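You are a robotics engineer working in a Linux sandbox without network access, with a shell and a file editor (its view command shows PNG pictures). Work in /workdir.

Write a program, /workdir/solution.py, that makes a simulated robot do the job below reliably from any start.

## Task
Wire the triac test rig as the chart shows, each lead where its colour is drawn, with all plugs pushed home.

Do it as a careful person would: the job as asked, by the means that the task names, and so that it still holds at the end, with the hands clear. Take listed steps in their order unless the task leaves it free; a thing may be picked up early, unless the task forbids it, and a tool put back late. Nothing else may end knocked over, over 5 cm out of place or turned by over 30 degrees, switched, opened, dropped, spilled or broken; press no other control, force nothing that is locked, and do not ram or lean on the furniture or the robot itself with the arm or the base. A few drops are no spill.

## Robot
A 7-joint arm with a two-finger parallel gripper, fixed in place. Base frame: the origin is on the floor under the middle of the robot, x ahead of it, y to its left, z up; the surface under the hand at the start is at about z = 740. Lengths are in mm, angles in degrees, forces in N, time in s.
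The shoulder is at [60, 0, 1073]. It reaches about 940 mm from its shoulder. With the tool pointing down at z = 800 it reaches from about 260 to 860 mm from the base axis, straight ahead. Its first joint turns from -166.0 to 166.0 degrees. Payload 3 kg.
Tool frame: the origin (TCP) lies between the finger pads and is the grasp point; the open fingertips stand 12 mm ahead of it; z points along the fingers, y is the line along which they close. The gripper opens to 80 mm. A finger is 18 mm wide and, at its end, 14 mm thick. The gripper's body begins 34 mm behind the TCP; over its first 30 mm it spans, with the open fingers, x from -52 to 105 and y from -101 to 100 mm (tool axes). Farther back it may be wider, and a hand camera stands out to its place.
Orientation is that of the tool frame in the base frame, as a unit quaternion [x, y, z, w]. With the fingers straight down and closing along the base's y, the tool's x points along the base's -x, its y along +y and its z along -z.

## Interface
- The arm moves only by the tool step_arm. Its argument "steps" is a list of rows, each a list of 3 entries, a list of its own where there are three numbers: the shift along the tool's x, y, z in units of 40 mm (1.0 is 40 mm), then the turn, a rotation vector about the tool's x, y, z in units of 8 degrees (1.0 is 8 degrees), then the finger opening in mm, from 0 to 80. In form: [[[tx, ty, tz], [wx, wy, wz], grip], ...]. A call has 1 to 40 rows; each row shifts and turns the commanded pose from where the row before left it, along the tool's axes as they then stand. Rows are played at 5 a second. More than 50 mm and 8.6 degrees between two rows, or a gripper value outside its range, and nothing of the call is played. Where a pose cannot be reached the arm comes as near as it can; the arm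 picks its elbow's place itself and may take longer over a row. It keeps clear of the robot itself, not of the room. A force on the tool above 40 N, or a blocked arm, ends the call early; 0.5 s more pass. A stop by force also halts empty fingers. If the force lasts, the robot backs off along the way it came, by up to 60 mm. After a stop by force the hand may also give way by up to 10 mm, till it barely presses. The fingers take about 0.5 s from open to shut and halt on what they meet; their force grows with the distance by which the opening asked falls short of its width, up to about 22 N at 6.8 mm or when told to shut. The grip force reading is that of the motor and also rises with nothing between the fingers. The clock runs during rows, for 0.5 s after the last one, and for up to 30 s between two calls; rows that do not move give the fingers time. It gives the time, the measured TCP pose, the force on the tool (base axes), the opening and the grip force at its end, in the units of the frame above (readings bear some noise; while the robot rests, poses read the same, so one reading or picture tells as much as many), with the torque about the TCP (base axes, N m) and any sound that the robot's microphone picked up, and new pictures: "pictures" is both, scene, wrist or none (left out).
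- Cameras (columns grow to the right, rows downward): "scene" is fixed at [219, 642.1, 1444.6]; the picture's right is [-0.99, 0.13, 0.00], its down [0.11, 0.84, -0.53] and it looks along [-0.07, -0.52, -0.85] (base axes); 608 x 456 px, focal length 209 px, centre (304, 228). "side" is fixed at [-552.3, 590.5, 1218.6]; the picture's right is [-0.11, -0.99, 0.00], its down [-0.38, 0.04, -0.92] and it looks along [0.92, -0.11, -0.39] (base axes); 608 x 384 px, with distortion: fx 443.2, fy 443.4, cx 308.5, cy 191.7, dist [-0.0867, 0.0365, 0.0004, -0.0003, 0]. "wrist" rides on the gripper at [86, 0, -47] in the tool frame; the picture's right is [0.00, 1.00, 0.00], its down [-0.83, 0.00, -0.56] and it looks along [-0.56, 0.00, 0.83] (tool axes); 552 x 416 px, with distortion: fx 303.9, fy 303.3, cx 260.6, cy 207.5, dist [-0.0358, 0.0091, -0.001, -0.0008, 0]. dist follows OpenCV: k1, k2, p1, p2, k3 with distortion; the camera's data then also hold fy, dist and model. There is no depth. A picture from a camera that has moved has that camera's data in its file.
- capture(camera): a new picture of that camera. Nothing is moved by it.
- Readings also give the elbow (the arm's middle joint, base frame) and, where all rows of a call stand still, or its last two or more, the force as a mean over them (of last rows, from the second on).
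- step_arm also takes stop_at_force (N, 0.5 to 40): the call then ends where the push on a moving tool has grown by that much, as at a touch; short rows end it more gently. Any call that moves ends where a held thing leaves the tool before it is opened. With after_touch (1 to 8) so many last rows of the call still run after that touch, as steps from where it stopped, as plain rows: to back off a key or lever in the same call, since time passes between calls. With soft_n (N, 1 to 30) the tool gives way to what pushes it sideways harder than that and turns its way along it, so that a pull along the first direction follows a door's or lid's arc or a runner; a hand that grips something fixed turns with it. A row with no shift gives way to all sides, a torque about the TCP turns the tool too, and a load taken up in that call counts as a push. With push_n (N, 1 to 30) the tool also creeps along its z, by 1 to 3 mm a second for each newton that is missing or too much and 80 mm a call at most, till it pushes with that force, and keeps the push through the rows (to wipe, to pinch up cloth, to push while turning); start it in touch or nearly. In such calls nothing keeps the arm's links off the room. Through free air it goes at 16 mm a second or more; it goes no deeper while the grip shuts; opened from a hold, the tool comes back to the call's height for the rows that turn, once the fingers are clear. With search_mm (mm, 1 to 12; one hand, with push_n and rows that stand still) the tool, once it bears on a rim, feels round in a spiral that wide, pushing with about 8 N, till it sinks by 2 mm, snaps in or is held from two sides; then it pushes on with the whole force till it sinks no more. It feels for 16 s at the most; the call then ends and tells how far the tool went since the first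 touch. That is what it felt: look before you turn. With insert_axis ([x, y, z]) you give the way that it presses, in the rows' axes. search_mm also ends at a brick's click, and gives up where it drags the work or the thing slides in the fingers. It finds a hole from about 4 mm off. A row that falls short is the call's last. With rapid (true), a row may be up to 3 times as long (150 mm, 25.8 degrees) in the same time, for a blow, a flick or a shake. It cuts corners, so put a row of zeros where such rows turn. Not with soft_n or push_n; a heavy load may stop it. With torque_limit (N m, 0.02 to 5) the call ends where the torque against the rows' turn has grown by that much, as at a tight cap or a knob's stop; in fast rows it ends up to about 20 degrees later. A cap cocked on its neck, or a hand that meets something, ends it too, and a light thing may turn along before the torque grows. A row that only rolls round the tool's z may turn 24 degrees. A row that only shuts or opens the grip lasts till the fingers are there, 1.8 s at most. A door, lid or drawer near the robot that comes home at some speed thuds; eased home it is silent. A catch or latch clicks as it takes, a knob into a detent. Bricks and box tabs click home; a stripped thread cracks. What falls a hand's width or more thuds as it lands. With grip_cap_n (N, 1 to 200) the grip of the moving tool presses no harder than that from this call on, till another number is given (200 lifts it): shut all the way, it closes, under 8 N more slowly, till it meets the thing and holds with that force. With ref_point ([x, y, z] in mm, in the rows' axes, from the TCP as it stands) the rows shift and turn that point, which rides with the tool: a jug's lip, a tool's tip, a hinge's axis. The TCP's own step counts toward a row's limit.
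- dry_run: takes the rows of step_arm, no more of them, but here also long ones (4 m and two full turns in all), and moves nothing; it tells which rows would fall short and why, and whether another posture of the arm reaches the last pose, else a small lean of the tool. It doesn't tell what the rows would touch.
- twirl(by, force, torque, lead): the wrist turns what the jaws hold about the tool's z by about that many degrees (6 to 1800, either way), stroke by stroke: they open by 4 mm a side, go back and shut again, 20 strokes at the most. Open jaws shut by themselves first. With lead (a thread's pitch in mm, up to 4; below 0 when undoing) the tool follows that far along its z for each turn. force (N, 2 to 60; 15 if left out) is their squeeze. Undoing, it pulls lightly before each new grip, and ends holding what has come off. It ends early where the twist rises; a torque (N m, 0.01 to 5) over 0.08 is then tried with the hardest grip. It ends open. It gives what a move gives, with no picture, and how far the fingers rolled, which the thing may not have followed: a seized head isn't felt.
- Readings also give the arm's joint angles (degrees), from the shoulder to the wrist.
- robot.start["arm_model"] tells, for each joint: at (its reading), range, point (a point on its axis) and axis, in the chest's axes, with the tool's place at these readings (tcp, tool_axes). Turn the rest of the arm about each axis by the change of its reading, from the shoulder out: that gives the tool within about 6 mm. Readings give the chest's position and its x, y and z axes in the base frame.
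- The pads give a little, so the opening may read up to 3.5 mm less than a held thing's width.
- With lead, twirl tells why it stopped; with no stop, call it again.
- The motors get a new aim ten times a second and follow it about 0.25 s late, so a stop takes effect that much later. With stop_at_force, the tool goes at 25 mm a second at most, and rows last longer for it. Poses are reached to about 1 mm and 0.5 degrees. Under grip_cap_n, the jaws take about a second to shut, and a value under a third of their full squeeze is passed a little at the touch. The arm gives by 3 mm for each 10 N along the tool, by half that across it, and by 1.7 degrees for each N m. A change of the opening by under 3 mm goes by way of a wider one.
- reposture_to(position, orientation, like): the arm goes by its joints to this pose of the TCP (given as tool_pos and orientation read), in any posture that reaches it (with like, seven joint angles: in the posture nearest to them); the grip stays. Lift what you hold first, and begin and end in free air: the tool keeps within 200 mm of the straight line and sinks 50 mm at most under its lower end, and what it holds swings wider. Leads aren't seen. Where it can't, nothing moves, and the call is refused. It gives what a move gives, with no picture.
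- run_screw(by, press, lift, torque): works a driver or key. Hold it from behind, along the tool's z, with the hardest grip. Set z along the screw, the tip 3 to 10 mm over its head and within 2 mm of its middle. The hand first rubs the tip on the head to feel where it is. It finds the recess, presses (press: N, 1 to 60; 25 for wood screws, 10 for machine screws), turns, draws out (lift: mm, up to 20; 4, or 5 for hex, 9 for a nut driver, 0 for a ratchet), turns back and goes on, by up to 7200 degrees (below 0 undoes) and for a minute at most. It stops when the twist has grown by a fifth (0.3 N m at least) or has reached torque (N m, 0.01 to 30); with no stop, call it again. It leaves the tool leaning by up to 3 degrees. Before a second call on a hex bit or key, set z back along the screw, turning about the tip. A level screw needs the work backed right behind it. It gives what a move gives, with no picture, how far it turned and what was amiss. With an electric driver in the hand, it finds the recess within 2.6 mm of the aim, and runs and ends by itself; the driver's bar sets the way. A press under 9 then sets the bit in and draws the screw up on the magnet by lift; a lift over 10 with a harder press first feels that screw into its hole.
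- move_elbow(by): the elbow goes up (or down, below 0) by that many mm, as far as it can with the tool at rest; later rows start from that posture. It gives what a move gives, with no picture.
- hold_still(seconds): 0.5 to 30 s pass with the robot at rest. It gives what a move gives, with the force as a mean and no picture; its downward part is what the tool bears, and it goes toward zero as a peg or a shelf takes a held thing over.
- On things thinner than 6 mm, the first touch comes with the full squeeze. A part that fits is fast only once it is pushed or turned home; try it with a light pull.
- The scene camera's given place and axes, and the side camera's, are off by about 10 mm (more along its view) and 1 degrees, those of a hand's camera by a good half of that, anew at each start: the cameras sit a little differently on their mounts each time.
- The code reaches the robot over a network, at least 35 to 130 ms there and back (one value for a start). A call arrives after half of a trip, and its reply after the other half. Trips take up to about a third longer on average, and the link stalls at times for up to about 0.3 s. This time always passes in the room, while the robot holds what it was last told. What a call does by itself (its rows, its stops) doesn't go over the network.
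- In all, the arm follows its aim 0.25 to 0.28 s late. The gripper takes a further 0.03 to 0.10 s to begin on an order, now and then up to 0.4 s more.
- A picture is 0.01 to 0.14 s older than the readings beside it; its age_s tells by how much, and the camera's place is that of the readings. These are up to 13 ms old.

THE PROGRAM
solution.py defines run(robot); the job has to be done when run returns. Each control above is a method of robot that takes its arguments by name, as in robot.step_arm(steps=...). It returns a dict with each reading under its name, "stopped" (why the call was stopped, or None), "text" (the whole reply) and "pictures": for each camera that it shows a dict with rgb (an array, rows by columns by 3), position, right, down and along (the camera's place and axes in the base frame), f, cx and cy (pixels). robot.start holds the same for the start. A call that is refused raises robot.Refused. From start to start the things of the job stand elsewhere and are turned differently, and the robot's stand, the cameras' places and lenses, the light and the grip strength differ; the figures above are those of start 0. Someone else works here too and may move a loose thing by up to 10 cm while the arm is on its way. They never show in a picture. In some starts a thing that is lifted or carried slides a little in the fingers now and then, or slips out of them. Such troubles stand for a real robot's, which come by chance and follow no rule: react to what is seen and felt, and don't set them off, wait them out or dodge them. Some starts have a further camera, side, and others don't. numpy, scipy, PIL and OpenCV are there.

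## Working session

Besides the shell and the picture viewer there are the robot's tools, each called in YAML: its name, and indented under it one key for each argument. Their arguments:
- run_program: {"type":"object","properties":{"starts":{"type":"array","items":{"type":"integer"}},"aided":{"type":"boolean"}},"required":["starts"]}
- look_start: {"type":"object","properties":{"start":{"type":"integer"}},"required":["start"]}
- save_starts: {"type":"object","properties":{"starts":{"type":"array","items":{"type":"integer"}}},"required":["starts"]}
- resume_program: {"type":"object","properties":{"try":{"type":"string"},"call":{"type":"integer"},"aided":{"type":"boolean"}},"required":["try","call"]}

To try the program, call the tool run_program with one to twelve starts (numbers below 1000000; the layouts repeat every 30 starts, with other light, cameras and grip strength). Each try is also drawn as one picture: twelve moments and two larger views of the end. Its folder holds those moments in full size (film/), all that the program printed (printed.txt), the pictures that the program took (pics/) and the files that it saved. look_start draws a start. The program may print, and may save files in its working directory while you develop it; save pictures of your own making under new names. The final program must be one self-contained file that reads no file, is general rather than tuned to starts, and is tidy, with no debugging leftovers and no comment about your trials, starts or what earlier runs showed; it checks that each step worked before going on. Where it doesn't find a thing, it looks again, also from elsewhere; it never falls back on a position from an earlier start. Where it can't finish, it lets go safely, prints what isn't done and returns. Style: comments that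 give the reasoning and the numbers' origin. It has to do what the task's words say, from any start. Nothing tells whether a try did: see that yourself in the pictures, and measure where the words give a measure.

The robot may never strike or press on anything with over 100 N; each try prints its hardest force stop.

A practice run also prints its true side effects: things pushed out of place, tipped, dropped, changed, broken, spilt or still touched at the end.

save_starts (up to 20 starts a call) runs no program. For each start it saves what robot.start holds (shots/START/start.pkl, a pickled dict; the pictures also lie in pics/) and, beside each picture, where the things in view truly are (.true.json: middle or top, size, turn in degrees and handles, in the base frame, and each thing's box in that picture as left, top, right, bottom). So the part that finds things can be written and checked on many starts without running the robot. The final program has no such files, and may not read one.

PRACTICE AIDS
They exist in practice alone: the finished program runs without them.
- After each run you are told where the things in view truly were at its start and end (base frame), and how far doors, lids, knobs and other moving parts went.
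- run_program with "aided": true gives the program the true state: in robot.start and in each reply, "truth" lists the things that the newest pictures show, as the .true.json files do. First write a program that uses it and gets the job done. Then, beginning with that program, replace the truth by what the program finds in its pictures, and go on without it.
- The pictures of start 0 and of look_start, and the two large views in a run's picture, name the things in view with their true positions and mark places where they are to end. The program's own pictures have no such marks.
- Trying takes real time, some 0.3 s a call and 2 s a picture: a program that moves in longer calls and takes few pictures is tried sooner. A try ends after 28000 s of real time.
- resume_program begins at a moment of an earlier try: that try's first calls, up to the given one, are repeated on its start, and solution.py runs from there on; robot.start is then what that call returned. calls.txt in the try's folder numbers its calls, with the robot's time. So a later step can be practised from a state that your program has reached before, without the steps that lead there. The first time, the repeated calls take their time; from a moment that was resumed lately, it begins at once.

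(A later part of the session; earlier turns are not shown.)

```bash
cd /workdir && wc -l src/*.py && cat src/f_job.py
```

```text
  141 src/a_geom.py
  100 src/b_rig.py
  371 src/c_see.py
  263 src/d_plan.py
  110 src/e_arm.py
  510 src/f_job.py
 1495 total


# ------------------------------------------------------------------------------------ the job

OVER_BOXES = 105.0      # TCP height at which the fingertips clear the boxes and all cables
CARRY_Z = 75.0          # high enough to pass over seated plugs
HANG_Z = 460.0          # a lead is 400 mm long from pin to pin, so from here it hangs clear
SNAG = 8.0              # a free lead pulls with under 1 N, and the force readings wander by 2 N


def hanging_over(x, y):
    """Tool pose at which a lead held by one plug hangs over (x, y); it droops behind the hand."""
    return np.array([x, y + 50.0, HANG_Z]), tool_axes(0, 25)


class Job:
    def __init__(self, robot):
        self.arm = Arm(robot)
        self.wiring = []            # the colour for each socket
        self.taken = set()          # sockets whose plug is home
        self.bench = None           # the newest survey
        self.seen_home = set()      # sockets in which the last check showed the plug home
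        self.misses = [np.zeros(3)]     # where plugs came to sit, from where they were expected
        self.setbacks = collections.Counter()       # rounds that did not finish a lead
        self.mishaps = collections.Counter()        # failed holds since a lead was last laid out

    def open_sockets(self, colour):
        return [k for k, c in enumerate(self.wiring) if c == colour and k not in self.taken]

    # ---- getting about

    def rise(self):
        """The poses that take the hand up, out from between cables, along its fingers."""
        pos, axes = self.arm.pos, self.arm.axes
        if pos[2] > OVER_BOXES - 10:
            return []
        return [(pos + axes[:, 2] * (OVER_BOXES - pos[2]) / axes[2, 2], axes)]

    def travel(self, *poses):
        for _ in range(3):
            if self.arm.move(*self.rise(), *poses):
                return
        raise GiveUp('the arm is blocked')

    def mind_posture(self):
        """The arm lets its elbow drift aside, till the first joint runs out: bring it back."""
        arm = self.arm
        if abs(arm.reply['joint angles'][0] - arm.azimuth) > 25.0:
            note('  posture', np.array(arm.reply['joint angles']), arm.azimuth)  # DEV
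            self.travel((np.array([0.0, -190.0, 300.0]), tool_axes(0, 10)))     # well clear of all
            arm.centre_elbow()
            note('       ->', np.array(arm.reply['joint angles']), arm.azimuth, arm.pos)  # DEV

    def look_from(self, poses):
        """A picture from the first of the poses that the arm can take, or None."""
        self.arm.grip = 0.0         # shut fingers hide the least
        for pos, axes in poses:
            if in_reach(self.arm.frame, pos, axes) and hand_clear(pos, axes, 80.0, self.taken):
                self.travel((pos, axes))
                return self.arm.sight()
        return None

    def look_down_at(self, points, distance):
        """Pictures of the points, each as steep as the arm's reach allows, the nearer end first."""
        self.mind_posture()
        if abs(points[-1][0] - self.arm.pos[0]) < abs(points[0][0] - self.arm.pos[0]):
            points = points[::-1]
        sights = [self.look_from(looking_at(point, 0, tilt, distance) for tilt in range(-18, 25, 6))
                  for point in points]
        return [sight for sight in sights if sight]

    # ---- rig and chart

    def find_rig(self):
        """Find the rig, then calibrate the hand camera on its sockets."""
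        arm = self.arm
        arm.grip = 80.0
        views = [View(picture) for picture in arm.robot.start['pictures'].values()]
        for x, y, z in ((0, -170, 220), (0, -220, 260), (90, -190, 240), (-90, -190, 240)):
            arm.frame = guess_rig(views)
            self.travel((np.array([x, y, z], float), tool_axes(0, 15)))
            views.append(arm.raw_view())
            found = find_socket_row(views[-1].seen_in(arm.frame))
            if found:
                break
        else:
            raise GiveUp('the rig was not found')
        sightings = [(views[-1], found)]
        arm.frame, arm.mount, misfit = adjust(sightings, arm.frame, arm.mount)
        # Different headings, tilts and distances tell the camera's error from the rig's place.
        poses = [(np.array([60.0, -110.0, 310.0]), tool_axes(0, 28))]
        poses += [looking_at([x, 0, SOCKET_Z], *pose) for x, *pose in (
            (-170, 35, 15, 210), (-150, 0, 15, 170), (0, -35, 10, 190), (60, 35, 0, 170),
            (190, 0, 15, 150), (190, -35, 10, 200))]
        poses += [looking_at([150, -120, 0], 0, -15, 300)]
        views = []
        for pose in poses:
            self.travel(pose)
            views.append(arm.raw_view())
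            found = spot_sockets(views[-1].seen_in(arm.frame, arm.mount), 15)
            if found:
                sightings.append((views[-1], found))
                arm.frame, arm.mount, misfit = adjust(sightings, arm.frame, arm.mount)
        note('rig', arm.frame.origin, arm.frame.turn, arm.mount, misfit, len(sightings))  # DEV
        if misfit > 0.6 or len(sightings) < 5:
            raise GiveUp('the sockets could not be measured')
        return views[0]

    def read_wiring(self, view):
        arm = self.arm
        for x, y in ((-60, -110), (0, -70), (120, -130), (0, -150), (0, 0)):
            self.wiring = read_chart(view.seen_in(arm.frame, arm.mount))
            note('chart', self.wiring and ''.join(c[0] if c != 'black' else 'k' for c in self.wiring))  # DEV
            if self.wiring:
                return
            self.travel((np.array([x, y, 320.0]), tool_axes(0, 28)))
            view = arm.raw_view()
        raise GiveUp('the chart could not be read')

    # ---- looking at leads

    def survey(self):
        """The loose plugs of each lead that is not wired yet."""
        counts = {colour: len(self.open_sockets(colour)) for colour in LEADS}
        sights = []
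        # Two pictures take in the bench. Where a lead shows no plug, look from nearer as well.
        for xs, y, distance in (((-150, 150), -108, 330), ((-230, -80, 80, 230), -100, 240)):
            sights += self.look_down_at([(x, y, 0) for x in xs], distance)
            if not sights:
                raise GiveUp('the bench is out of reach')
            self.bench = Bench(sights)
            plugs = {colour: self.bench.plugs(colour, n) for colour, n in counts.items() if n}
            if all(plugs.values()):
                break
        note_survey(self, sum(plugs.values(), []))  # DEV
        return plugs

    def inspect(self, plug, within=25.0):
        """Look at a plug or a stretch from above, left and right: (it, its clutter), or None."""
        find = find_stretches if isinstance(plug, Stretch) else find_plugs
        sights = []
        self.mind_posture()
        for aside, tilts, ahead in ((0, (-15, -8, 0, 8, 16), 10), (65, (8, 16, 24), -10),
                                    (-65, (8, 16, 24), -10)):
            heading = np.clip(plug.heading, -30, 30)
            point = plug.centre + aside * direction(heading + 90) + ahead * direction(heading)
            sight = self.look_from(looking_at(point, turn * heading, tilt, distance)
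                                   for distance in (175, 200) for turn in (1, 0) for tilt in tilts)
            if sight is None:
                continue
            if not sights:
                gaps = {p: np.linalg.norm(p.centre - plug.centre) for p in find(sight, plug.colour)}
                if min(gaps.values(), default=np.inf) > within:
                    note_sights('gone', [sight], plug)  # DEV
                    return None
                plug = min(gaps, key=gaps.get)
            sights.append(sight)
        if len(sights) < 2:
            return None
        plug = max((fit_lying(sights, start) for start in (plug, sound_height(sights, plug))),
                   key=lambda fitted: fitted.fit)
        note('  seen', type(plug).__name__, plug.colour, plug.centre, plug.heading, plug.pitch, plug.fit, len(sights))  # DEV
        if plug.fit < 0.5:
            note_sights('badfit', sights, plug)  # DEV
            return None
        # The pictures tell height and pitch to about this; within it, the thing lies flat.
        if plug.centre[2] < plug.radius + 1.5 and plug.pitch < 3.5:
            plug.centre[2], plug.axis = plug.radius, direction(plug.heading)
        return plug, Clutter(sights, plug)

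    def check_sockets(self):
        """Look which sockets are taken, and push home the plugs that stand out."""
        sights = self.look_down_at([(x, -45, SOCKET_Z) for x in (-215, -75, 75, 215)], 240)
        # From here an empty socket matches its pattern to over 0.7, and a taken one to 0.6 at most.
        empty = {k for sight in sights for k, _ in spot_sockets(sight.view, 2, 0.67)}
        self.seen_home = set()
        log = []  # DEV
        for socket, colour in enumerate(self.wiring):
            fits = [plug for plug in (fit_seated(sight, socket, colour) for sight in sights) if plug]
            log.append('%d:' % socket + '/'.join('%.1f' % p.centre[1] for p in fits))  # DEV
            if socket in empty:
                self.taken.discard(socket)
            elif fits:
                self.taken.add(socket)
                y = np.median([plug.centre[1] for plug in fits])
                if y > SEATED_Y - 2.5:      # the fits scatter by 2 mm
                    self.seen_home.add(socket)
                else:
                    self.push_home(seated_plug(colour, socket, y))
        note('check', 'empty', sorted(empty), ' '.join(log)); note_sights('check', sights, seated_plug('red', 0))  # DEV

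    # ---- handling

    def release(self, opening):
        self.arm.set_grip(opening)
        self.travel()

    def feel_down(self, grasp, higher=0.0):
        """Go down to a hold until something is touched; the bench is hard, so creep at the end."""
        return all(self.arm.move((grasp.tcp(higher + rest), grasp.axes), step=step, stop_at_force=4.0)
                   for rest, step in ((4.0, 3.0), (0.0, 0.6)))

    def pick(self, grasp):
        """Take hold of a lead; False, with the hand open and raised, if that failed."""
        arm = self.arm
        arm.grip = grasp.opening
        self.travel((grasp.tcp(OVER_BOXES - 15 - grasp.lift), grasp.axes))
        # 21 mm up, the fingertips are still over whatever lies beside the hold.
        down = (arm.move((grasp.tcp(44.0), grasp.axes), step=25.0)
                and arm.settle(grasp.tcp(21.0), grasp.axes, 1.0))
        if down and not self.feel_down(grasp):
            down = arm.pos[2] < grasp.tcp(4.5)[2]       # a flat cable under a finger does no harm
            note('  touched', arm.pos - grasp.tcp())  # DEV
            if grasp.lift > 0:
                arm.shift(0.5 * Z)
        if down:
            arm.set_grip(0.0)
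            note('  picked', arm.pos - grasp.tcp(), arm.opening, arm.force)  # DEV
            if self.holds(grasp):
                return True
        note('  PICK FAILED', arm.pos - grasp.tcp())  # DEV
        self.release(grasp.opening)
        return False

    def holds(self, grasp):
        """The pads give by up to 3.4 mm; a cable caught beside a barrel adds 3 mm or more."""
        return grasp.width - 3.4 < self.arm.opening < grasp.width + 1.2

    def held(self, plug, grasp):
        """The plug in the tool frame: centred and squared up, with the height and pitch it had."""
        axis = direction(grasp.heading, plug.pitch)
        centre = grasp.point - (grasp.point - plug.centre) @ plug.axis * axis
        return plug.moved((centre - self.arm.pos) @ self.arm.axes * [1, 0, 1], axis @ self.arm.axes)

    def lift_off(self):
        """The poses that take what the hand holds off the bench."""
        pos = self.arm.pos
        return [(np.array([pos[0], pos[1] - 8.0, CARRY_Z]), self.arm.axes)] if pos[2] < CARRY_Z else []

    def hang(self):
        """Lift the held lead till it hangs free of all others.

        Leads may lie woven through each other, and plugged in like that they would stay linked."""
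        arm = self.arm
        x = np.clip(arm.pos[0], -270, 270)
        top = next((pose for pose in (hanging_over(x * k, -140.0) for k in np.linspace(1, 0, 20))
                    if in_reach(arm.frame, *pose)), hanging_over(0.0, -200.0))
        half_way = (arm.pos + top[0]) / 2, tool_axes(0, 12)
        return arm.move(*self.lift_off(), half_way, top, step=20.0, stop_at_force=SNAG)

    def lay_mate(self, place, socket):
        """Lay the plug that hangs at the lead's other end at place, and go on toward socket."""
        over, axes = hanging_over(place[0], place[1] + PIN[1])
        # Drawn backward as it touches down, the plug falls over with its pin toward the boxes.
        flat = over + [0, -120.0, -190.0]
        bow = np.array([(place[0] + SOCKET_X[socket]) / 2, place[1] - 20.0, 160.0])
        return (self.arm.move((over, axes), step=20.0)
                and self.arm.move((over - 45 * Z, axes), (flat, tool_axes(0, 14)), step=15.0)
                and self.arm.move((bow, tool_axes(0, 10)), step=20.0))

    def plug_in(self, held, grasp, socket):
        """Carry the held plug (given in the tool frame) to its socket and push it home."""
        arm = self.arm
        axes = tool_axes(0, np.degrees(np.arctan2(held.axis[2], -held.axis[0])))
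        touching = socket_place(socket) - PIN[1] * Y - axes @ held.centre
        # What is left of the camera's error is the same for all plugs, so aim off by it.
        mouth = touching + np.median(self.misses, 0)
        ready = mouth - 20.0 * Y
        over = np.array([ready[0], ready[1] - 25.0, CARRY_Z])
        if not (arm.move(*self.lift_off(), (over, axes), (ready - 12.0 * Y, axes), (ready, axes),
                         step=15.0, stop_at_force=SNAG)
                and self.holds(grasp) and arm.settle(ready, axes, 2.5)):
            note('  CARRY FAILED')  # DEV
            return False
        note_hand(self, 'ready')  # DEV
        if not self.insert(mouth, axes):
            note_hand(self, 'nosnap')  # DEV
            arm.move((ready, axes), step=5.0)
            return False
        self.misses.append((arm.pos - touching) * [1, 0, 1])
        self.release(22.0)
        self.taken.add(socket)
        return True

    def insert(self, mouth, axes):
        """Push in the held plug, whose pin meets the socket with the tool at mouth, till it snaps."""
        arm = self.arm
        arm.snapped = False
        home = SEATED_Y + PIN[1]

        def depth():
            return arm.pos[1] - mouth[1]

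        # Each short move, all in one direction, takes out the error that the last one left.
        entered = all(arm.move((mouth + y * Y, axes), step=2.5, stop_at_force=6.0)
                      for y in (-11.0, -4.0, 8.0))
        if not entered and depth() < 4.5: note('  RIM', arm.pos - mouth)  # DEV
        # On the rim, feel for the hole. After an earlier touch the plug is not where it was
        # taken, and the search would twist it out of the fingers.
        if not entered and -3.0 < depth() < 4.5:
            arm.play([STILL + [0.0]] * 2, push_n=8.0, search_mm=5.0,
                     insert_axis=(arm.axes.T @ Y).tolist())
        # The aim lies beyond home because the arm gives; a pin that is a little askew needs more.
        for force in (15.0, 25.0):
            if 3.0 < depth() < home + 3.0 and arm.opening > BARREL[2] and not arm.snapped:
                if force > 20: note('  SECOND PUSH', arm.pos - mouth - home * Y)  # DEV
                arm.shift((home + 14.0 - depth()) * Y, step=2.0, stop_at_force=force)
        note('  pushed', arm.pos - mouth - home * Y, arm.snapped, arm.force, np.median(self.misses, 0))  # DEV
        return arm.snapped

    def push_home(self, plug):
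        grasp = seated_grasp(plug, self.arm.frame)
        note('  push home', plug.colour, plug.centre)  # DEV
        if self.pick(grasp):
            self.arm.shift((SEATED_Y - plug.centre[1] + 10.0) * Y, step=2.0, stop_at_force=15.0)
            self.release(grasp.opening)

    def spare_place(self, colour):
        """A bare place near the hand, and near the socket that the lead may already be in."""
        ties = [SOCKET_X[k] for k in self.taken if self.wiring[k] == colour] + [self.arm.pos[0]]
        return self.bench.bare_place(colour, lambda x: sum(np.abs(x - tie) for tie in ties) / 60)[1]

    def put_down(self, grasp, place):
        """Lay what the hand still holds at place, and let go.

        A lead that has snagged goes back to where it lay, which takes the strain off it."""
        arm = self.arm
        # A plug that has swung round in the fingers reaches up to 35 mm below them.
        goal, height = Grasp(place, 0.0, min(grasp.tilt, TILTS[0]), 2.0, 30.0, grasp.width), 42.0
        if arm.holding and not arm.stopped:
            arm.move(*self.lift_off(), (goal.tcp(height), goal.axes), step=20.0, stop_at_force=SNAG)
        if arm.stopped and grasp.point[1] < SEATED_Y - 10:      # but not back into a socket
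            goal, height = grasp, 14.0
        note('  put down', 'back' * (goal is grasp), goal.point, arm.opening)  # DEV
        # A springy cable can ride up between the open fingers; shutting them tells.
        for opening in (goal.opening, 50.0, 75.0):
            if arm.holding:
                arm.move((goal.tcp(height), goal.axes), step=20.0)
                self.feel_down(goal, 2.0)
            self.release(opening)
            arm.set_grip(0.0)
            if not arm.holding:
                return
            note('  STILL HELD', arm.opening)  # DEV
        raise GiveUp('a lead does not come off the hand')

    # ---- one lead

    def plan_lead(self, colour):
        """The socket to use next, and the place where the other plug is to wait, if it is loose.

        That place is on the side of its own socket, far enough from the first for the cable to
        lie in an easy bow, and near enough for it to stay slack."""
        sockets, plans = self.open_sockets(colour), []
        if len(sockets) == 1:
            return sockets[0], None
        reach = np.repeat([in_reach(self.arm.frame, *hanging_over(x, -110.0)) for x in PLAN_X[::20]], 20)
        for first, second in itertools.permutations(sockets):
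            def preference(x):
                aside = (x - SOCKET_X[first]) * np.sign(second - first)
                return (np.abs(aside - 110) / 100 + 9 * ramp(aside, 70, 30)
                        + 9 * ramp(aside, 190, 250) + 20 * ~reach)
            cost, place = self.bench.bare_place(colour, preference)
            plans.append((cost, first, place))
        return min(plans, key=lambda plan: plan[0])[1:]

    def deliver(self, held, grasp, socket, place):
        """Plug in the held plug; if its mate is loose, lay that at place and plug it in next."""
        if not ((place is None or (self.hang() and self.lay_mate(place, socket)))
                and self.plug_in(held, grasp, socket)):
            self.put_down(grasp, self.spare_place(held.colour))
            return False
        # A plug that hung from the hand comes to lie up to 60 mm from where it was aimed.
        return place is None or bool(self.fit_loose(Plug(held.colour, place, Y), 90.0))

    def fit_loose(self, plug, within=25.0, may_move=True):
        """Wire a lead, beginning with this plug. None if it cannot be taken where it lies."""
        note('try', plug.colour, plug.centre, plug.heading)  # DEV
        seen = self.inspect(plug, within)
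        if seen is None:
            return None
        plug, clutter = seen
        socket, place = self.plan_lead(plug.colour)
        grasp = plugging_grasp(plug, socket, clutter, self.arm.frame, self.taken)
        if grasp: note_grasp(clutter, plug, grasp, 'socket', socket, 'place', place)  # DEV
        if grasp:
            return self.pick(grasp) and self.deliver(self.held(plug, grasp), grasp, socket, place)
        # Held by the very fingertips a plug would slide when pushed, so take it afresh elsewhere.
        grasp = moving_grasp(plug, clutter, self.arm.frame, self.taken) if may_move else None
        note_grasp(clutter, plug, grasp, 'MOVE')  # DEV
        if grasp is None:
            return None
        if not self.pick(grasp):
            return False
        place = self.spare_place(plug.colour)
        self.put_down(grasp, place)
        return bool(self.fit_loose(Plug(plug.colour, place, Y), 40.0, may_move=False))

    def refit(self, colour):
        """Unplug the one end of a lead that is in, to lay out anew the end that is hard to get at."""
        socket = next(k for k in self.taken if self.wiring[k] == colour)
        note('REFIT', colour)  # DEV
        plug = seated_plug(colour, socket)
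        grasp = seated_grasp(plug, self.arm.frame)
        if not self.pick(grasp):
            return False
        held = self.held(plug, grasp)
        if not (self.arm.shift(-35.0 * Y, step=3.0) and self.holds(grasp)):
            self.release(grasp.opening)
            return False
        self.taken.remove(socket)
        return self.deliver(held, grasp, *self.plan_lead(colour))

    def draw_out(self, colour):
        """Lift out by its cable a lead whose plugs are covered, and lay it along the bench's front."""
        arm, tried = self.arm, []
        note('DRAW OUT', colour)  # DEV
        for stretch in self.bench.stretches(colour):
            if len(tried) == 4 or any(np.linalg.norm(stretch.centre - p) < 25 for p in tried):
                continue
            tried.append(stretch.centre)
            seen = self.inspect(stretch)
            grasp = seen and cable_grasp(*seen, arm.frame, self.taken)
            if seen: note_grasp(seen[1], seen[0], grasp)  # DEV
            if grasp and self.pick(grasp):
                break
        else:
            return
        # Wired leads reach to y = -180 and the bench ends at -288. Laid from left to right, the
        # plugs point to the left, which is the way that the last joint turns farther.
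        crowd = self.bench.crowd_of_others(colour)[(PLAN_Y > -245) & (PLAN_Y < -195)].mean(0)
        left = min(range(-260, -39, 20), key=lambda x: crowd[(PLAN_X > x) & (PLAN_X < x + 230)].sum())
        axes = tool_axes(0, 10)
        if self.hang():
            arm.move((np.array([left, -205.0, HANG_Z - 20]), axes),
                     (np.array([left + 280.0, -220.0, CARRY_Z]), axes), step=15.0)
        self.put_down(grasp, np.array([left + 310.0, -225.0, CABLE_RADIUS]))

    def wire_lead(self, colour, plugs):
        """One attempt at a lead: by its plugs in turn and, where that fails, by laying it anew."""
        mishaps = self.mishaps[colour]
        if mishaps < 3:
            for plug in plugs[::-1] if mishaps % 2 else plugs:
                done = self.fit_loose(plug)
                if done is not None:
                    self.mishaps[colour] += not done
                    return done
        self.mishaps[colour] = 0
        if len(self.open_sockets(colour)) == 1:
            return self.refit(colour)
        # The first time, wiring the other leads may still uncover a plug.
        if self.setbacks[colour] or not plugs:
            self.draw_out(colour)
        return False

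    def next_lead(self, plugs):
        """A lead that is half wired comes first, and those that gave trouble come last."""
        for colour in plugs:
            if len(self.open_sockets(colour)) == 1:
                return colour
        order = self.bench.order({c: found for c, found in plugs.items() if found}, self.wiring)
        note('order', order, dict(self.setbacks))  # DEV
        return min(order + tuple(c for c in plugs if c not in order), key=self.setbacks.__getitem__)

    # ---- all leads

    def wire(self):
        self.read_wiring(self.find_rig())
        checks = 0
        for _ in range(30):         # six rounds would do without mishaps
            if len(self.taken) < len(SOCKET_X):
                plugs = self.survey()
                colour = self.next_lead(plugs)
                if not self.wire_lead(colour, plugs[colour]):
                    self.setbacks[colour] += 1
                    self.check_sockets()
            elif checks < 3 and len(self.seen_home) < len(SOCKET_X):
                checks += 1
                self.check_sockets()

    def let_go(self):
        """Set down whatever the hand holds, and take the hand out from between the leads."""
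        arm = self.arm
        if arm.holding:
            arm.shift((FINGER_TIP + 6.0 - arm.pos[2]) * Z, step=3.0, stop_at_force=4.0)
            arm.set_grip(30.0)
        if self.wiring:
            arm.move(*self.rise())

    def report(self):
        if not self.wiring:
            print('Not done: no lead is wired.')
        elif len(self.seen_home) == len(SOCKET_X):
            print('Done: all twelve plugs were seen home in their sockets.')
        else:
            for socket, colour in enumerate(self.wiring):
                if socket not in self.seen_home:
                    state = 'was not seen home' if socket in self.taken else 'is not plugged in'
                    print(f'Not done: the {colour} plug of socket {socket + 1} {state}.')
        print('t', self.arm.reply['time'])  # DEV


def run(robot):
    job = Job(robot)
    try:
        job.wire()
    except (GiveUp, robot.Refused) as reason:
        print('Stopped:', reason)
        job.let_go()
    job.report()
```

```bash
cd /workdir && ls runs/017_start89 && cat runs/017_start89/note.txt | cut -c1-220
```

```text
calls.txt
d01_survey.jpg
d01_survey.pkl
d02_grasp.jpg
d02_grasp.pkl
d03_ready.jpg
d03_ready.pkl
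d04_grasp.jpg
d04_grasp.pkl
d05_ready.jpg
d05_ready.pkl
d06_survey.jpg
d06_survey.pkl
d07_grasp.jpg
d07_grasp.pkl
d08_ready.jpg
d08_ready.pkl
d09_grasp.jpg
d09_grasp.pkl
d10_ready.jpg
d10_ready.pkl
d11_survey.jpg
d11_survey.pkl
d12_grasp.jpg
d12_grasp.pkl
d13_ready.jpg
d13_ready.pkl
d14_grasp.jpg
d14_grasp.pkl
d15_ready.jpg
d15_ready.pkl
d16_survey.jpg
d16_survey.pkl
d17_grasp.jpg
d17_grasp.pkl
d18_grasp.jpg
d18_grasp.pkl
d19_check.jpg
d19_check.pkl
d20_survey.jpg
d20_survey.pkl
d21_grasp.jpg
d21_grasp.pkl
d22_ready.jpg
d22_ready.pkl
d23_grasp.jpg
d23_grasp.pkl
d24_ready.jpg
d24_ready.pkl
d25_survey.jpg
d25_survey.pkl
d26_grasp.jpg
d26_grasp.pkl
d27_grasp.jpg
d27_grasp.pkl
d28_check.jpg
d28_check.pkl
d29_survey.jpg
d29_survey.pkl
d30_grasp.jpg
d30_grasp.pkl
d31_grasp.jpg
d31_grasp.pkl
d32_check.jpg
d32_check.pkl
d33_survey.jpg
d33_survey.pkl
d34_grasp.jpg
d34_grasp.pkl
d35_check.jpg
d35_check.pkl
d36_survey.jpg
d36_survey.pkl
d37_grasp.jpg
d37_grasp.pkl
d38_check.jpg
d38_check.pkl
d39_survey.jpg
d39_survey.pkl
d40_grasp.jpg
d40_grasp.pkl
d41_grasp.jpg
d41_grasp.pkl
d42_check.jpg
d42_check.pkl
d43_survey.jpg
d43_survey.pkl
d44_grasp.jpg
d44_grasp.pkl
d45_grasp.jpg
d45_grasp.pkl
d46_check.jpg
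d46_check.pkl
d47_survey.jpg
d47_survey.pkl
d48_grasp.jpg
d48_grasp.pkl
film
film.png
moves.txt
note.txt
pics
printed.txt
solution.py
rig [335.7 596.7 740.6] -44.93 [ 0.7 -6.5 -1.6  0.1 -0.2 -0.2] 0.09 9
chart yrrkybbkwoow
survey t=36 blu(-254,-163,21) blu(-208,-146,24) red(-156,-54,-15) red(-110,-66,-16) whi(-50,-149,3) whi(-2,-148,2) yel(40,-100,12) yel(85,-92,9) bla(130,-98,-5) bla(178,-94,-2) ora(256,-94,15) ora(302,-81,15) taken 0
    [pic 01 survey]
order ('blue', 'red', 'white', 'yellow', 'black', 'orange') {}
try blue [-253.6 -163.1    6. ] 21.31
  seen Plug blue [-253.3 -162.9    6.2] 21.12 -0.06 0.93 3
  grasp along -4 skew 0 tilt 10 open 24 w 12 lift 1.0 cost 0.0 socket 6 place [ -93. -150.    6.]
    [pic 02 grasp]
  picked [-0.7  0.3 -0.3] 10.9 [ 0.  -0.1 -0.2]
    [pic 03 ready]
  pushed [-0.2 -1.1  0.1] True [-1.2 -2.6  0.1] [0. 0. 0.]
try blue [ -93. -150.    6.] -0.0
  seen Plug blue [ -78.8 -167.5    6.7] 56.28 -1.87 0.92 3
  grasp along -1 skew 0 tilt 10 open 24 w 12 lift 1.0 cost 0.8 socket 5 place None
    [pic 04 grasp]
  picked [ 0.7  0.6 -0.4] 11.2 [-0.2 -0.1 -0.2]
    [pic 05 ready]
  pushed [-0.3 -1.3  0.1] True [-0.9 -1.2 -1.2] [-0.1  0.   0.1]
survey t=143 red(-156,-53,-16) red(-109,-66,-16) whi(-48,-148,4) whi(-2,-148,3) yel(40,-100,13) yel(86,-93,10) bla(130,-98,-5) bla(178,-94,-2) ora(256,-94,16) ora(302,-81,15) taken 2
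    [pic 06 survey]
order ('red', 'white', 'yellow', 'black', 'orange') {}
try red [-156.   -52.9    6. ] -15.89
  seen Plug red [-155.8  -52.5    6. ] -15.96 -0.38 0.92 3
  grasp along -4 skew 0 tilt 10 open 24 w 12 lift 1.0 cost 0.0 socket 2 place [-276. -150.    6.]
    [pic 07 grasp]
  picked [ 0.3  0.4 -0.1] 10.9 [0.  0.1 0.8]
    [pic 08 ready]
  pushed [-0.4  0.3 -0.7] True [-0.4 -1.2  0.6] [-0.2  0.   0.1]
try red [-276. -150.    6.] -0.0
  seen Plug red [-287.9 -151.2    6.7] 72.16 -0.8 0.92 3
  grasp along -4 skew 0 tilt 10 open 24 w 12 lift 1.0 cost 0.0 socket 1 place None
    [pic 09 grasp]
  picked [ 0.1 -0.2 -0. ] 11.3 [-0.4 -0.1  0. ]
    [pic 10 ready]
  pushed [-0.2 -0.5 -0.6] True [ 1.5 -1.2  0.2] [-0.3  0.   0.1]
survey t=253 whi(-48,-148,4) whi(-2,-147,3) yel(40,-100,13) yel(86,-92,10) bla(130,-98,-5) bla(178,-94,-2) ora(256,-94,15) ora(302,-81,15) taken 4
    [pic 11 survey]
order ('white', 'yellow', 'black', 'orange') {}
try white [ -48.2 -148.     6. ] 3.72
  seen Plug white [ -49.1 -148.5    6.8] 4.22 -0.77 0.9 3
  grasp along -4 skew 0 tilt 10 open 24 w 12 lift 1.0 cost 0.0 socket 8 place [ 226. -150.    6.]
    [pic 12 grasp]
  picked [ 0.8 -1.   0.3] 10.8 [0.  0.1 0. ]
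    [pic 13 ready]
  pushed [ 0.4 -0.9 -0.8] True [-0.1 -2.5 -3. ] [-0.4  0.   0. ]
try white [ 226. -150.    6.] -0.0
  posture [ 80.9  27.4 -24.  124.6  22.9  21.7  -5.9] 54.89
       -> [ 69.4 -12.3   4.6 139.6  -6.3  44.3  33.2] 72.73 [   0.4 -186.3  300.5]
  seen Plug white [ 243.2 -152.8    6.6] -39.65 -0.09 0.89 3
  grasp along -4 skew 0 tilt 10 open 24 w 12 lift 1.0 cost 0.0 socket 11 place None
    [pic 14 grasp]
  picked [-0.6 -0.3  0.5] 10.7 [-0.5 -0.2  1.5]
    [pic 15 ready]
  pushed [-0.1  0.2  0.2] True [ 0.6 -0.9  0.7] [-0.3  0.  -0.3]
survey t=364 yel(41,-102,38) yel(112,-100,59) bla(138,-37,15) bla(185,-43,31) ora(256,-95,19) ora(302,-81,15) taken 6
    [pic 16 survey]
order ('black', 'yellow', 'orange') {}
try black [184.7 -43.    6. ] 31.01
  seen Plug black [184.6 -41.3   5.7] 30.6 -4.81 0.9 3
  grasp None MOVE
    [pic 17 grasp]
try black [138.2 -36.7   6. ] 14.97
  seen Plug black [138.3 -35.9   6. ] 16.09 -3.0 0.83 3
  grasp None MOVE
    [pic 18 grasp]
check empty [0, 3, 4, 7, 9, 10] 0: 1:-14.3/-14.3 2:-14.5/-14.2 3: 4: 5:-14.4/-14.2/-13.6 6:-14.3/-14.6/-14.2 7: 8:-14.5/-15.1/-14.4 9: 10: 11:-14.6/-13.9
    [pic 19 check]
survey t=395 yel(41,-102,38) yel(112,-99,59) bla(139,-36,16) bla(185,-43,31) ora(256,-94,19) ora(302,-81,15) taken 6
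    [pic 20 survey]
order ('black', 'orange', 'yellow') {'black': 1}
try orange [302.2 -80.7   6. ] 15.48
  seen Plug orange [302.  -80.9   6.2] 15.74 -0.0 0.91 3
  grasp along -4 skew 0 tilt 10 open 24 w 12 lift 1.0 cost 0.0 socket 9 place [ 290. -150.    6.]
    [pic 21 grasp]
  picked [1.  0.5 1.1] 11.0 [ 0.1 -0.1  0.1]
    [pic 22 ready]
  pushed [ 0.1 -0.6 -0.8] True [ 0.4 -0.1 -2.7] [-0.4  0.  -0.1]
try orange [ 290. -150.    6.] -0.0
  seen Plug orange [ 271.4 -153.     6.1] -63.45 -0.5 0.93 3
  grasp along -4 skew 0 tilt 10 open 24 w 12 lift 1.0 cost 0.0 socket 10 place None
    [pic 23 grasp]
  picked [ 1.  -0.3 -0.4] 11.1 [-0.2  0.1 -0.2]
    [pic 24 ready]
  pushed [-0.3 -0.3 -0.8] True [ 1.4 -0.7 -0.8] [-0.4  0.  -0.3]
survey t=496 yel(41,-102,38) yel(114,-99,61) bla(137,-37,15) bla(179,-32,31) taken 8
    [pic 25 survey]
order ('black', 'yellow') {'black': 1}
try yellow [114.1 -98.6   6. ] 61.2
  posture [46.2 30.4 40.7 95.  -8.1 75.7 43.2] 83.05
       -> [ 70.  -13.1   3.8 140.5  -5.   43.8  32. ] 72.84 [   1.3 -190.   299.9]
  seen Plug yellow [113.9 -98.9   6.6] 60.59 -1.07 0.93 3
  grasp along 12 skew -12 tilt 5 open 22 w 12 lift 4.3 cost 7.0 MOVE
    [pic 26 grasp]
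  picked [ 1.5 -0.8 -0.4] 11.1 [0.2 0.2 0.3]
  put down  [ 105. -150.    6.] 11.0
try yellow [ 105. -150.    6.] -0.0
  seen Plug yellow [  99.7 -158.7    6.5] 15.0 1.63 0.82 3
  grasp None MOVE
    [pic 27 grasp]
check empty [0, 3, 4, 7] 0: 1:-14.4/-14.1 2:-14.6/-14.2 3: 4: 5:-14.2/-14.3/-13.8 6:-14.6/-14.5/-14.0 7: 8:-15.0/-14.6/-14.2 9:-15.6/-16.1 10:-15.1/-13.9 11:-14.6/-13.3
    [pic 28 check]
survey t=555 yel(49,-109,62) yel(101,-158,11) bla(136,-38,12) bla(177,-30,32) taken 8
    [pic 29 survey]
order ('black', 'yellow') {'black': 1, 'yellow': 1}
try black [135.7 -38.    6. ] 12.03
  seen Plug black [135.  -36.3   6.1] 14.78 -5.07 0.73 3
  grasp None MOVE
    [pic 30 grasp]
try black [177.5 -29.8   6. ] 32.45
  seen Plug black [176.2 -27.1   6.5] 29.85 -6.26 0.85 3
  grasp None MOVE
    [pic 31 grasp]
DRAW OUT black
  push home orange [166.  -16.9  34. ]
  picked [-0.2 -0.6 -0. ] 10.8 [ 0.1 -0.1 -0.1]
check empty [0, 3, 4, 7] 0: 1:-14.0/-13.8 2:-14.3/-13.8 3: 4: 5:-14.3/-14.4/-13.9/-13.7 6:-14.7/-14.6/-13.8 7: 8:-15.1/-14.6/-13.9 9:-15.9/-17.9 10:-15.1/-14.2 11:-14.6/-13.6
    [pic 32 check]
survey t=603 yel(50,-109,63) yel(101,-159,12) bla(136,-39,12) bla(178,-31,33) taken 8
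    [pic 33 survey]
order ('black', 'yellow') {'black': 2, 'yellow': 1}
try yellow [  49.5 -109.3    6. ] 62.5
  seen Plug yellow [  49.4 -109.3    6.4] 62.23 0.21 0.92 3
  grasp along -4 skew 0 tilt 10 open 24 w 12 lift 1.0 cost 0.0 socket 0 place [-150. -150.    6.]
    [pic 34 grasp]
  picked [-1.3  0.7 -0.4] 11.1 [-0.1 -0.  -0. ]
      t=636.9 [ 54.6 -94.3 359.3] F[ 0.4  0.9 -6.4] op 11.1 q[72, -9, -7, 130, -12, 41, 27] ['stop_at_force'] stopped in row 21: the force on the tool changed by as much as was asked; the commanded pose now lies on the r
  put down back [  52.9 -111.1    6. ] 11.1
  push home orange [166.  -16.5  34. ]
  picked [-0.1  0.1  0.8] 10.9 [-0.4 -0.   0.3]
check empty [0, 3, 4, 7] 0: 1:-14.4/-13.9 2:-14.8/-13.9 3: 4: 5:-14.4/-14.6/-14.3/-13.4 6:-14.6/-14.9/-14.2 7: 8:-15.1/-14.9/-14.5 9:-15.7/-17.4 10:-15.2/-14.4 11:-14.6/-13.7
    [pic 35 check]
survey t=678 yel(28,-107,47) yel(48,-106,42) bla(133,-44,27) bla(178,-29,36) taken 8
    [pic 36 survey]
order ('yellow', 'black') {'black': 2, 'yellow': 2}
try yellow [  48.3 -106.5    6. ] 42.04
  seen Plug yellow [  34.9 -112.8   25.6] 47.15 6.77 0.91 3
  grasp along -4 skew 12 tilt 17 open 28 w 12 lift 18.6 cost 1.5 socket 0 place [-150. -150.    6.]
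    [pic 37 grasp]
  picked [ 0.2  0.2 -0.3] 10.9 [ 0.  -0.1 -0.1]
      t=712.3 [ 39.3 -96.3 356.7] F[ 1.8  0.8 -6.1] op 10.9 q[70, -8, -4, 130, -11, 41, 28] ['stop_at_force'] stopped in row 19: the force on the tool changed by as much as was asked; the commanded pose now lies on the r
  put down back [  37.8 -115.5   25.1] 10.9
check empty [0, 3, 4, 7] 0: 1:-14.2/-14.1 2:-14.5/-14.0 3: 4: 5:-14.8/-14.5/-14.2/-13.8 6:-14.7/-14.7/-14.2 7: 8:-15.2/-14.9/-14.2 9:-16.1/-15.5 10:-15.2/-14.3 11:-14.6/-13.7
    [pic 38 check]
survey t=737 yel(13,-98,53) bla(125,-42,29) yel(150,-174,107) bla(175,-30,29) taken 8
    [pic 39 survey]
order ('black', 'yellow') {'black': 2, 'yellow': 3}
try black [125.1 -42.5   6. ] 28.72
  seen Plug black [123.4 -41.    6.6] 29.2 -4.19 0.76 3
  grasp None MOVE
    [pic 40 grasp]
try black [175.4 -29.8   6. ] 29.18
  seen Plug black [174.1 -27.2   4.7] 28.16 -6.87 0.79 3
  grasp None MOVE
    [pic 41 grasp]
DRAW OUT black
check empty [0, 3, 4, 7] 0: 1:-14.0/-14.0 2:-14.3/-14.0 3: 4: 5:-14.6/-14.0/-13.6 6:-14.4/-14.8/-14.0 7: 8:-15.3/-14.9/-13.9 9:-15.9/-15.6 10:-14.9/-14.1 11:-14.7/-13.6
    [pic 42 check]
survey t=770 yel(13,-97,53) bla(125,-41,27) yel(150,-173,107) bla(176,-31,29) taken 8
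    [pic 43 survey]
order ('black', 'yellow') {'black': 3, 'yellow': 3}
try black [125.1 -41.4   6. ] 26.86
  seen Plug black [123.2 -40.8   6.2] 28.87 -3.9 0.78 3
  grasp None MOVE
    [pic 44 grasp]
try black [175.9 -31.1   6. ] 28.66
  seen Plug black [173.9 -27.1   4.9] 28.05 -7.21 0.79 3
  grasp None MOVE
    [pic 45 grasp]
DRAW OUT black
check empty [0, 3, 4, 7] 0: 1:-14.3/-14.2 2:-14.6/-14.3 3: 4: 5:-14.8/-14.3/-14.0 6:-14.4/-15.0/-14.1 7: 8:-15.2/-14.8/-13.7 9:-15.9/-15.7 10:-14.8/-14.2 11:-14.3/-13.7
    [pic 46 check]
survey t=802 yel(13,-98,53) bla(125,-42,28) yel(150,-174,107) bla(177,-33,28) taken 8
    [pic 47 survey]
order ('black', 'yellow') {'black': 4, 'yellow': 3}
DRAW OUT yellow
  seen Stretch yellow [  70.1 -179.     7.5] 39.1 6.84 0.86 3
  grasp along 0 skew 0 tilt 0 open 20 w 4 lift -0.5 cost 0.4
    [pic 48 grasp]
  touched [0.5 0.3 0.3]
  picked [0.5 0.3 0.3] 1.9 [ 0.4 -0.1 -0. ]
  put down  [  50. -225.    2.] 1.9
  STILL HELD 2.0
  STILL HELD 2.4
  STILL HELD 2.5
```

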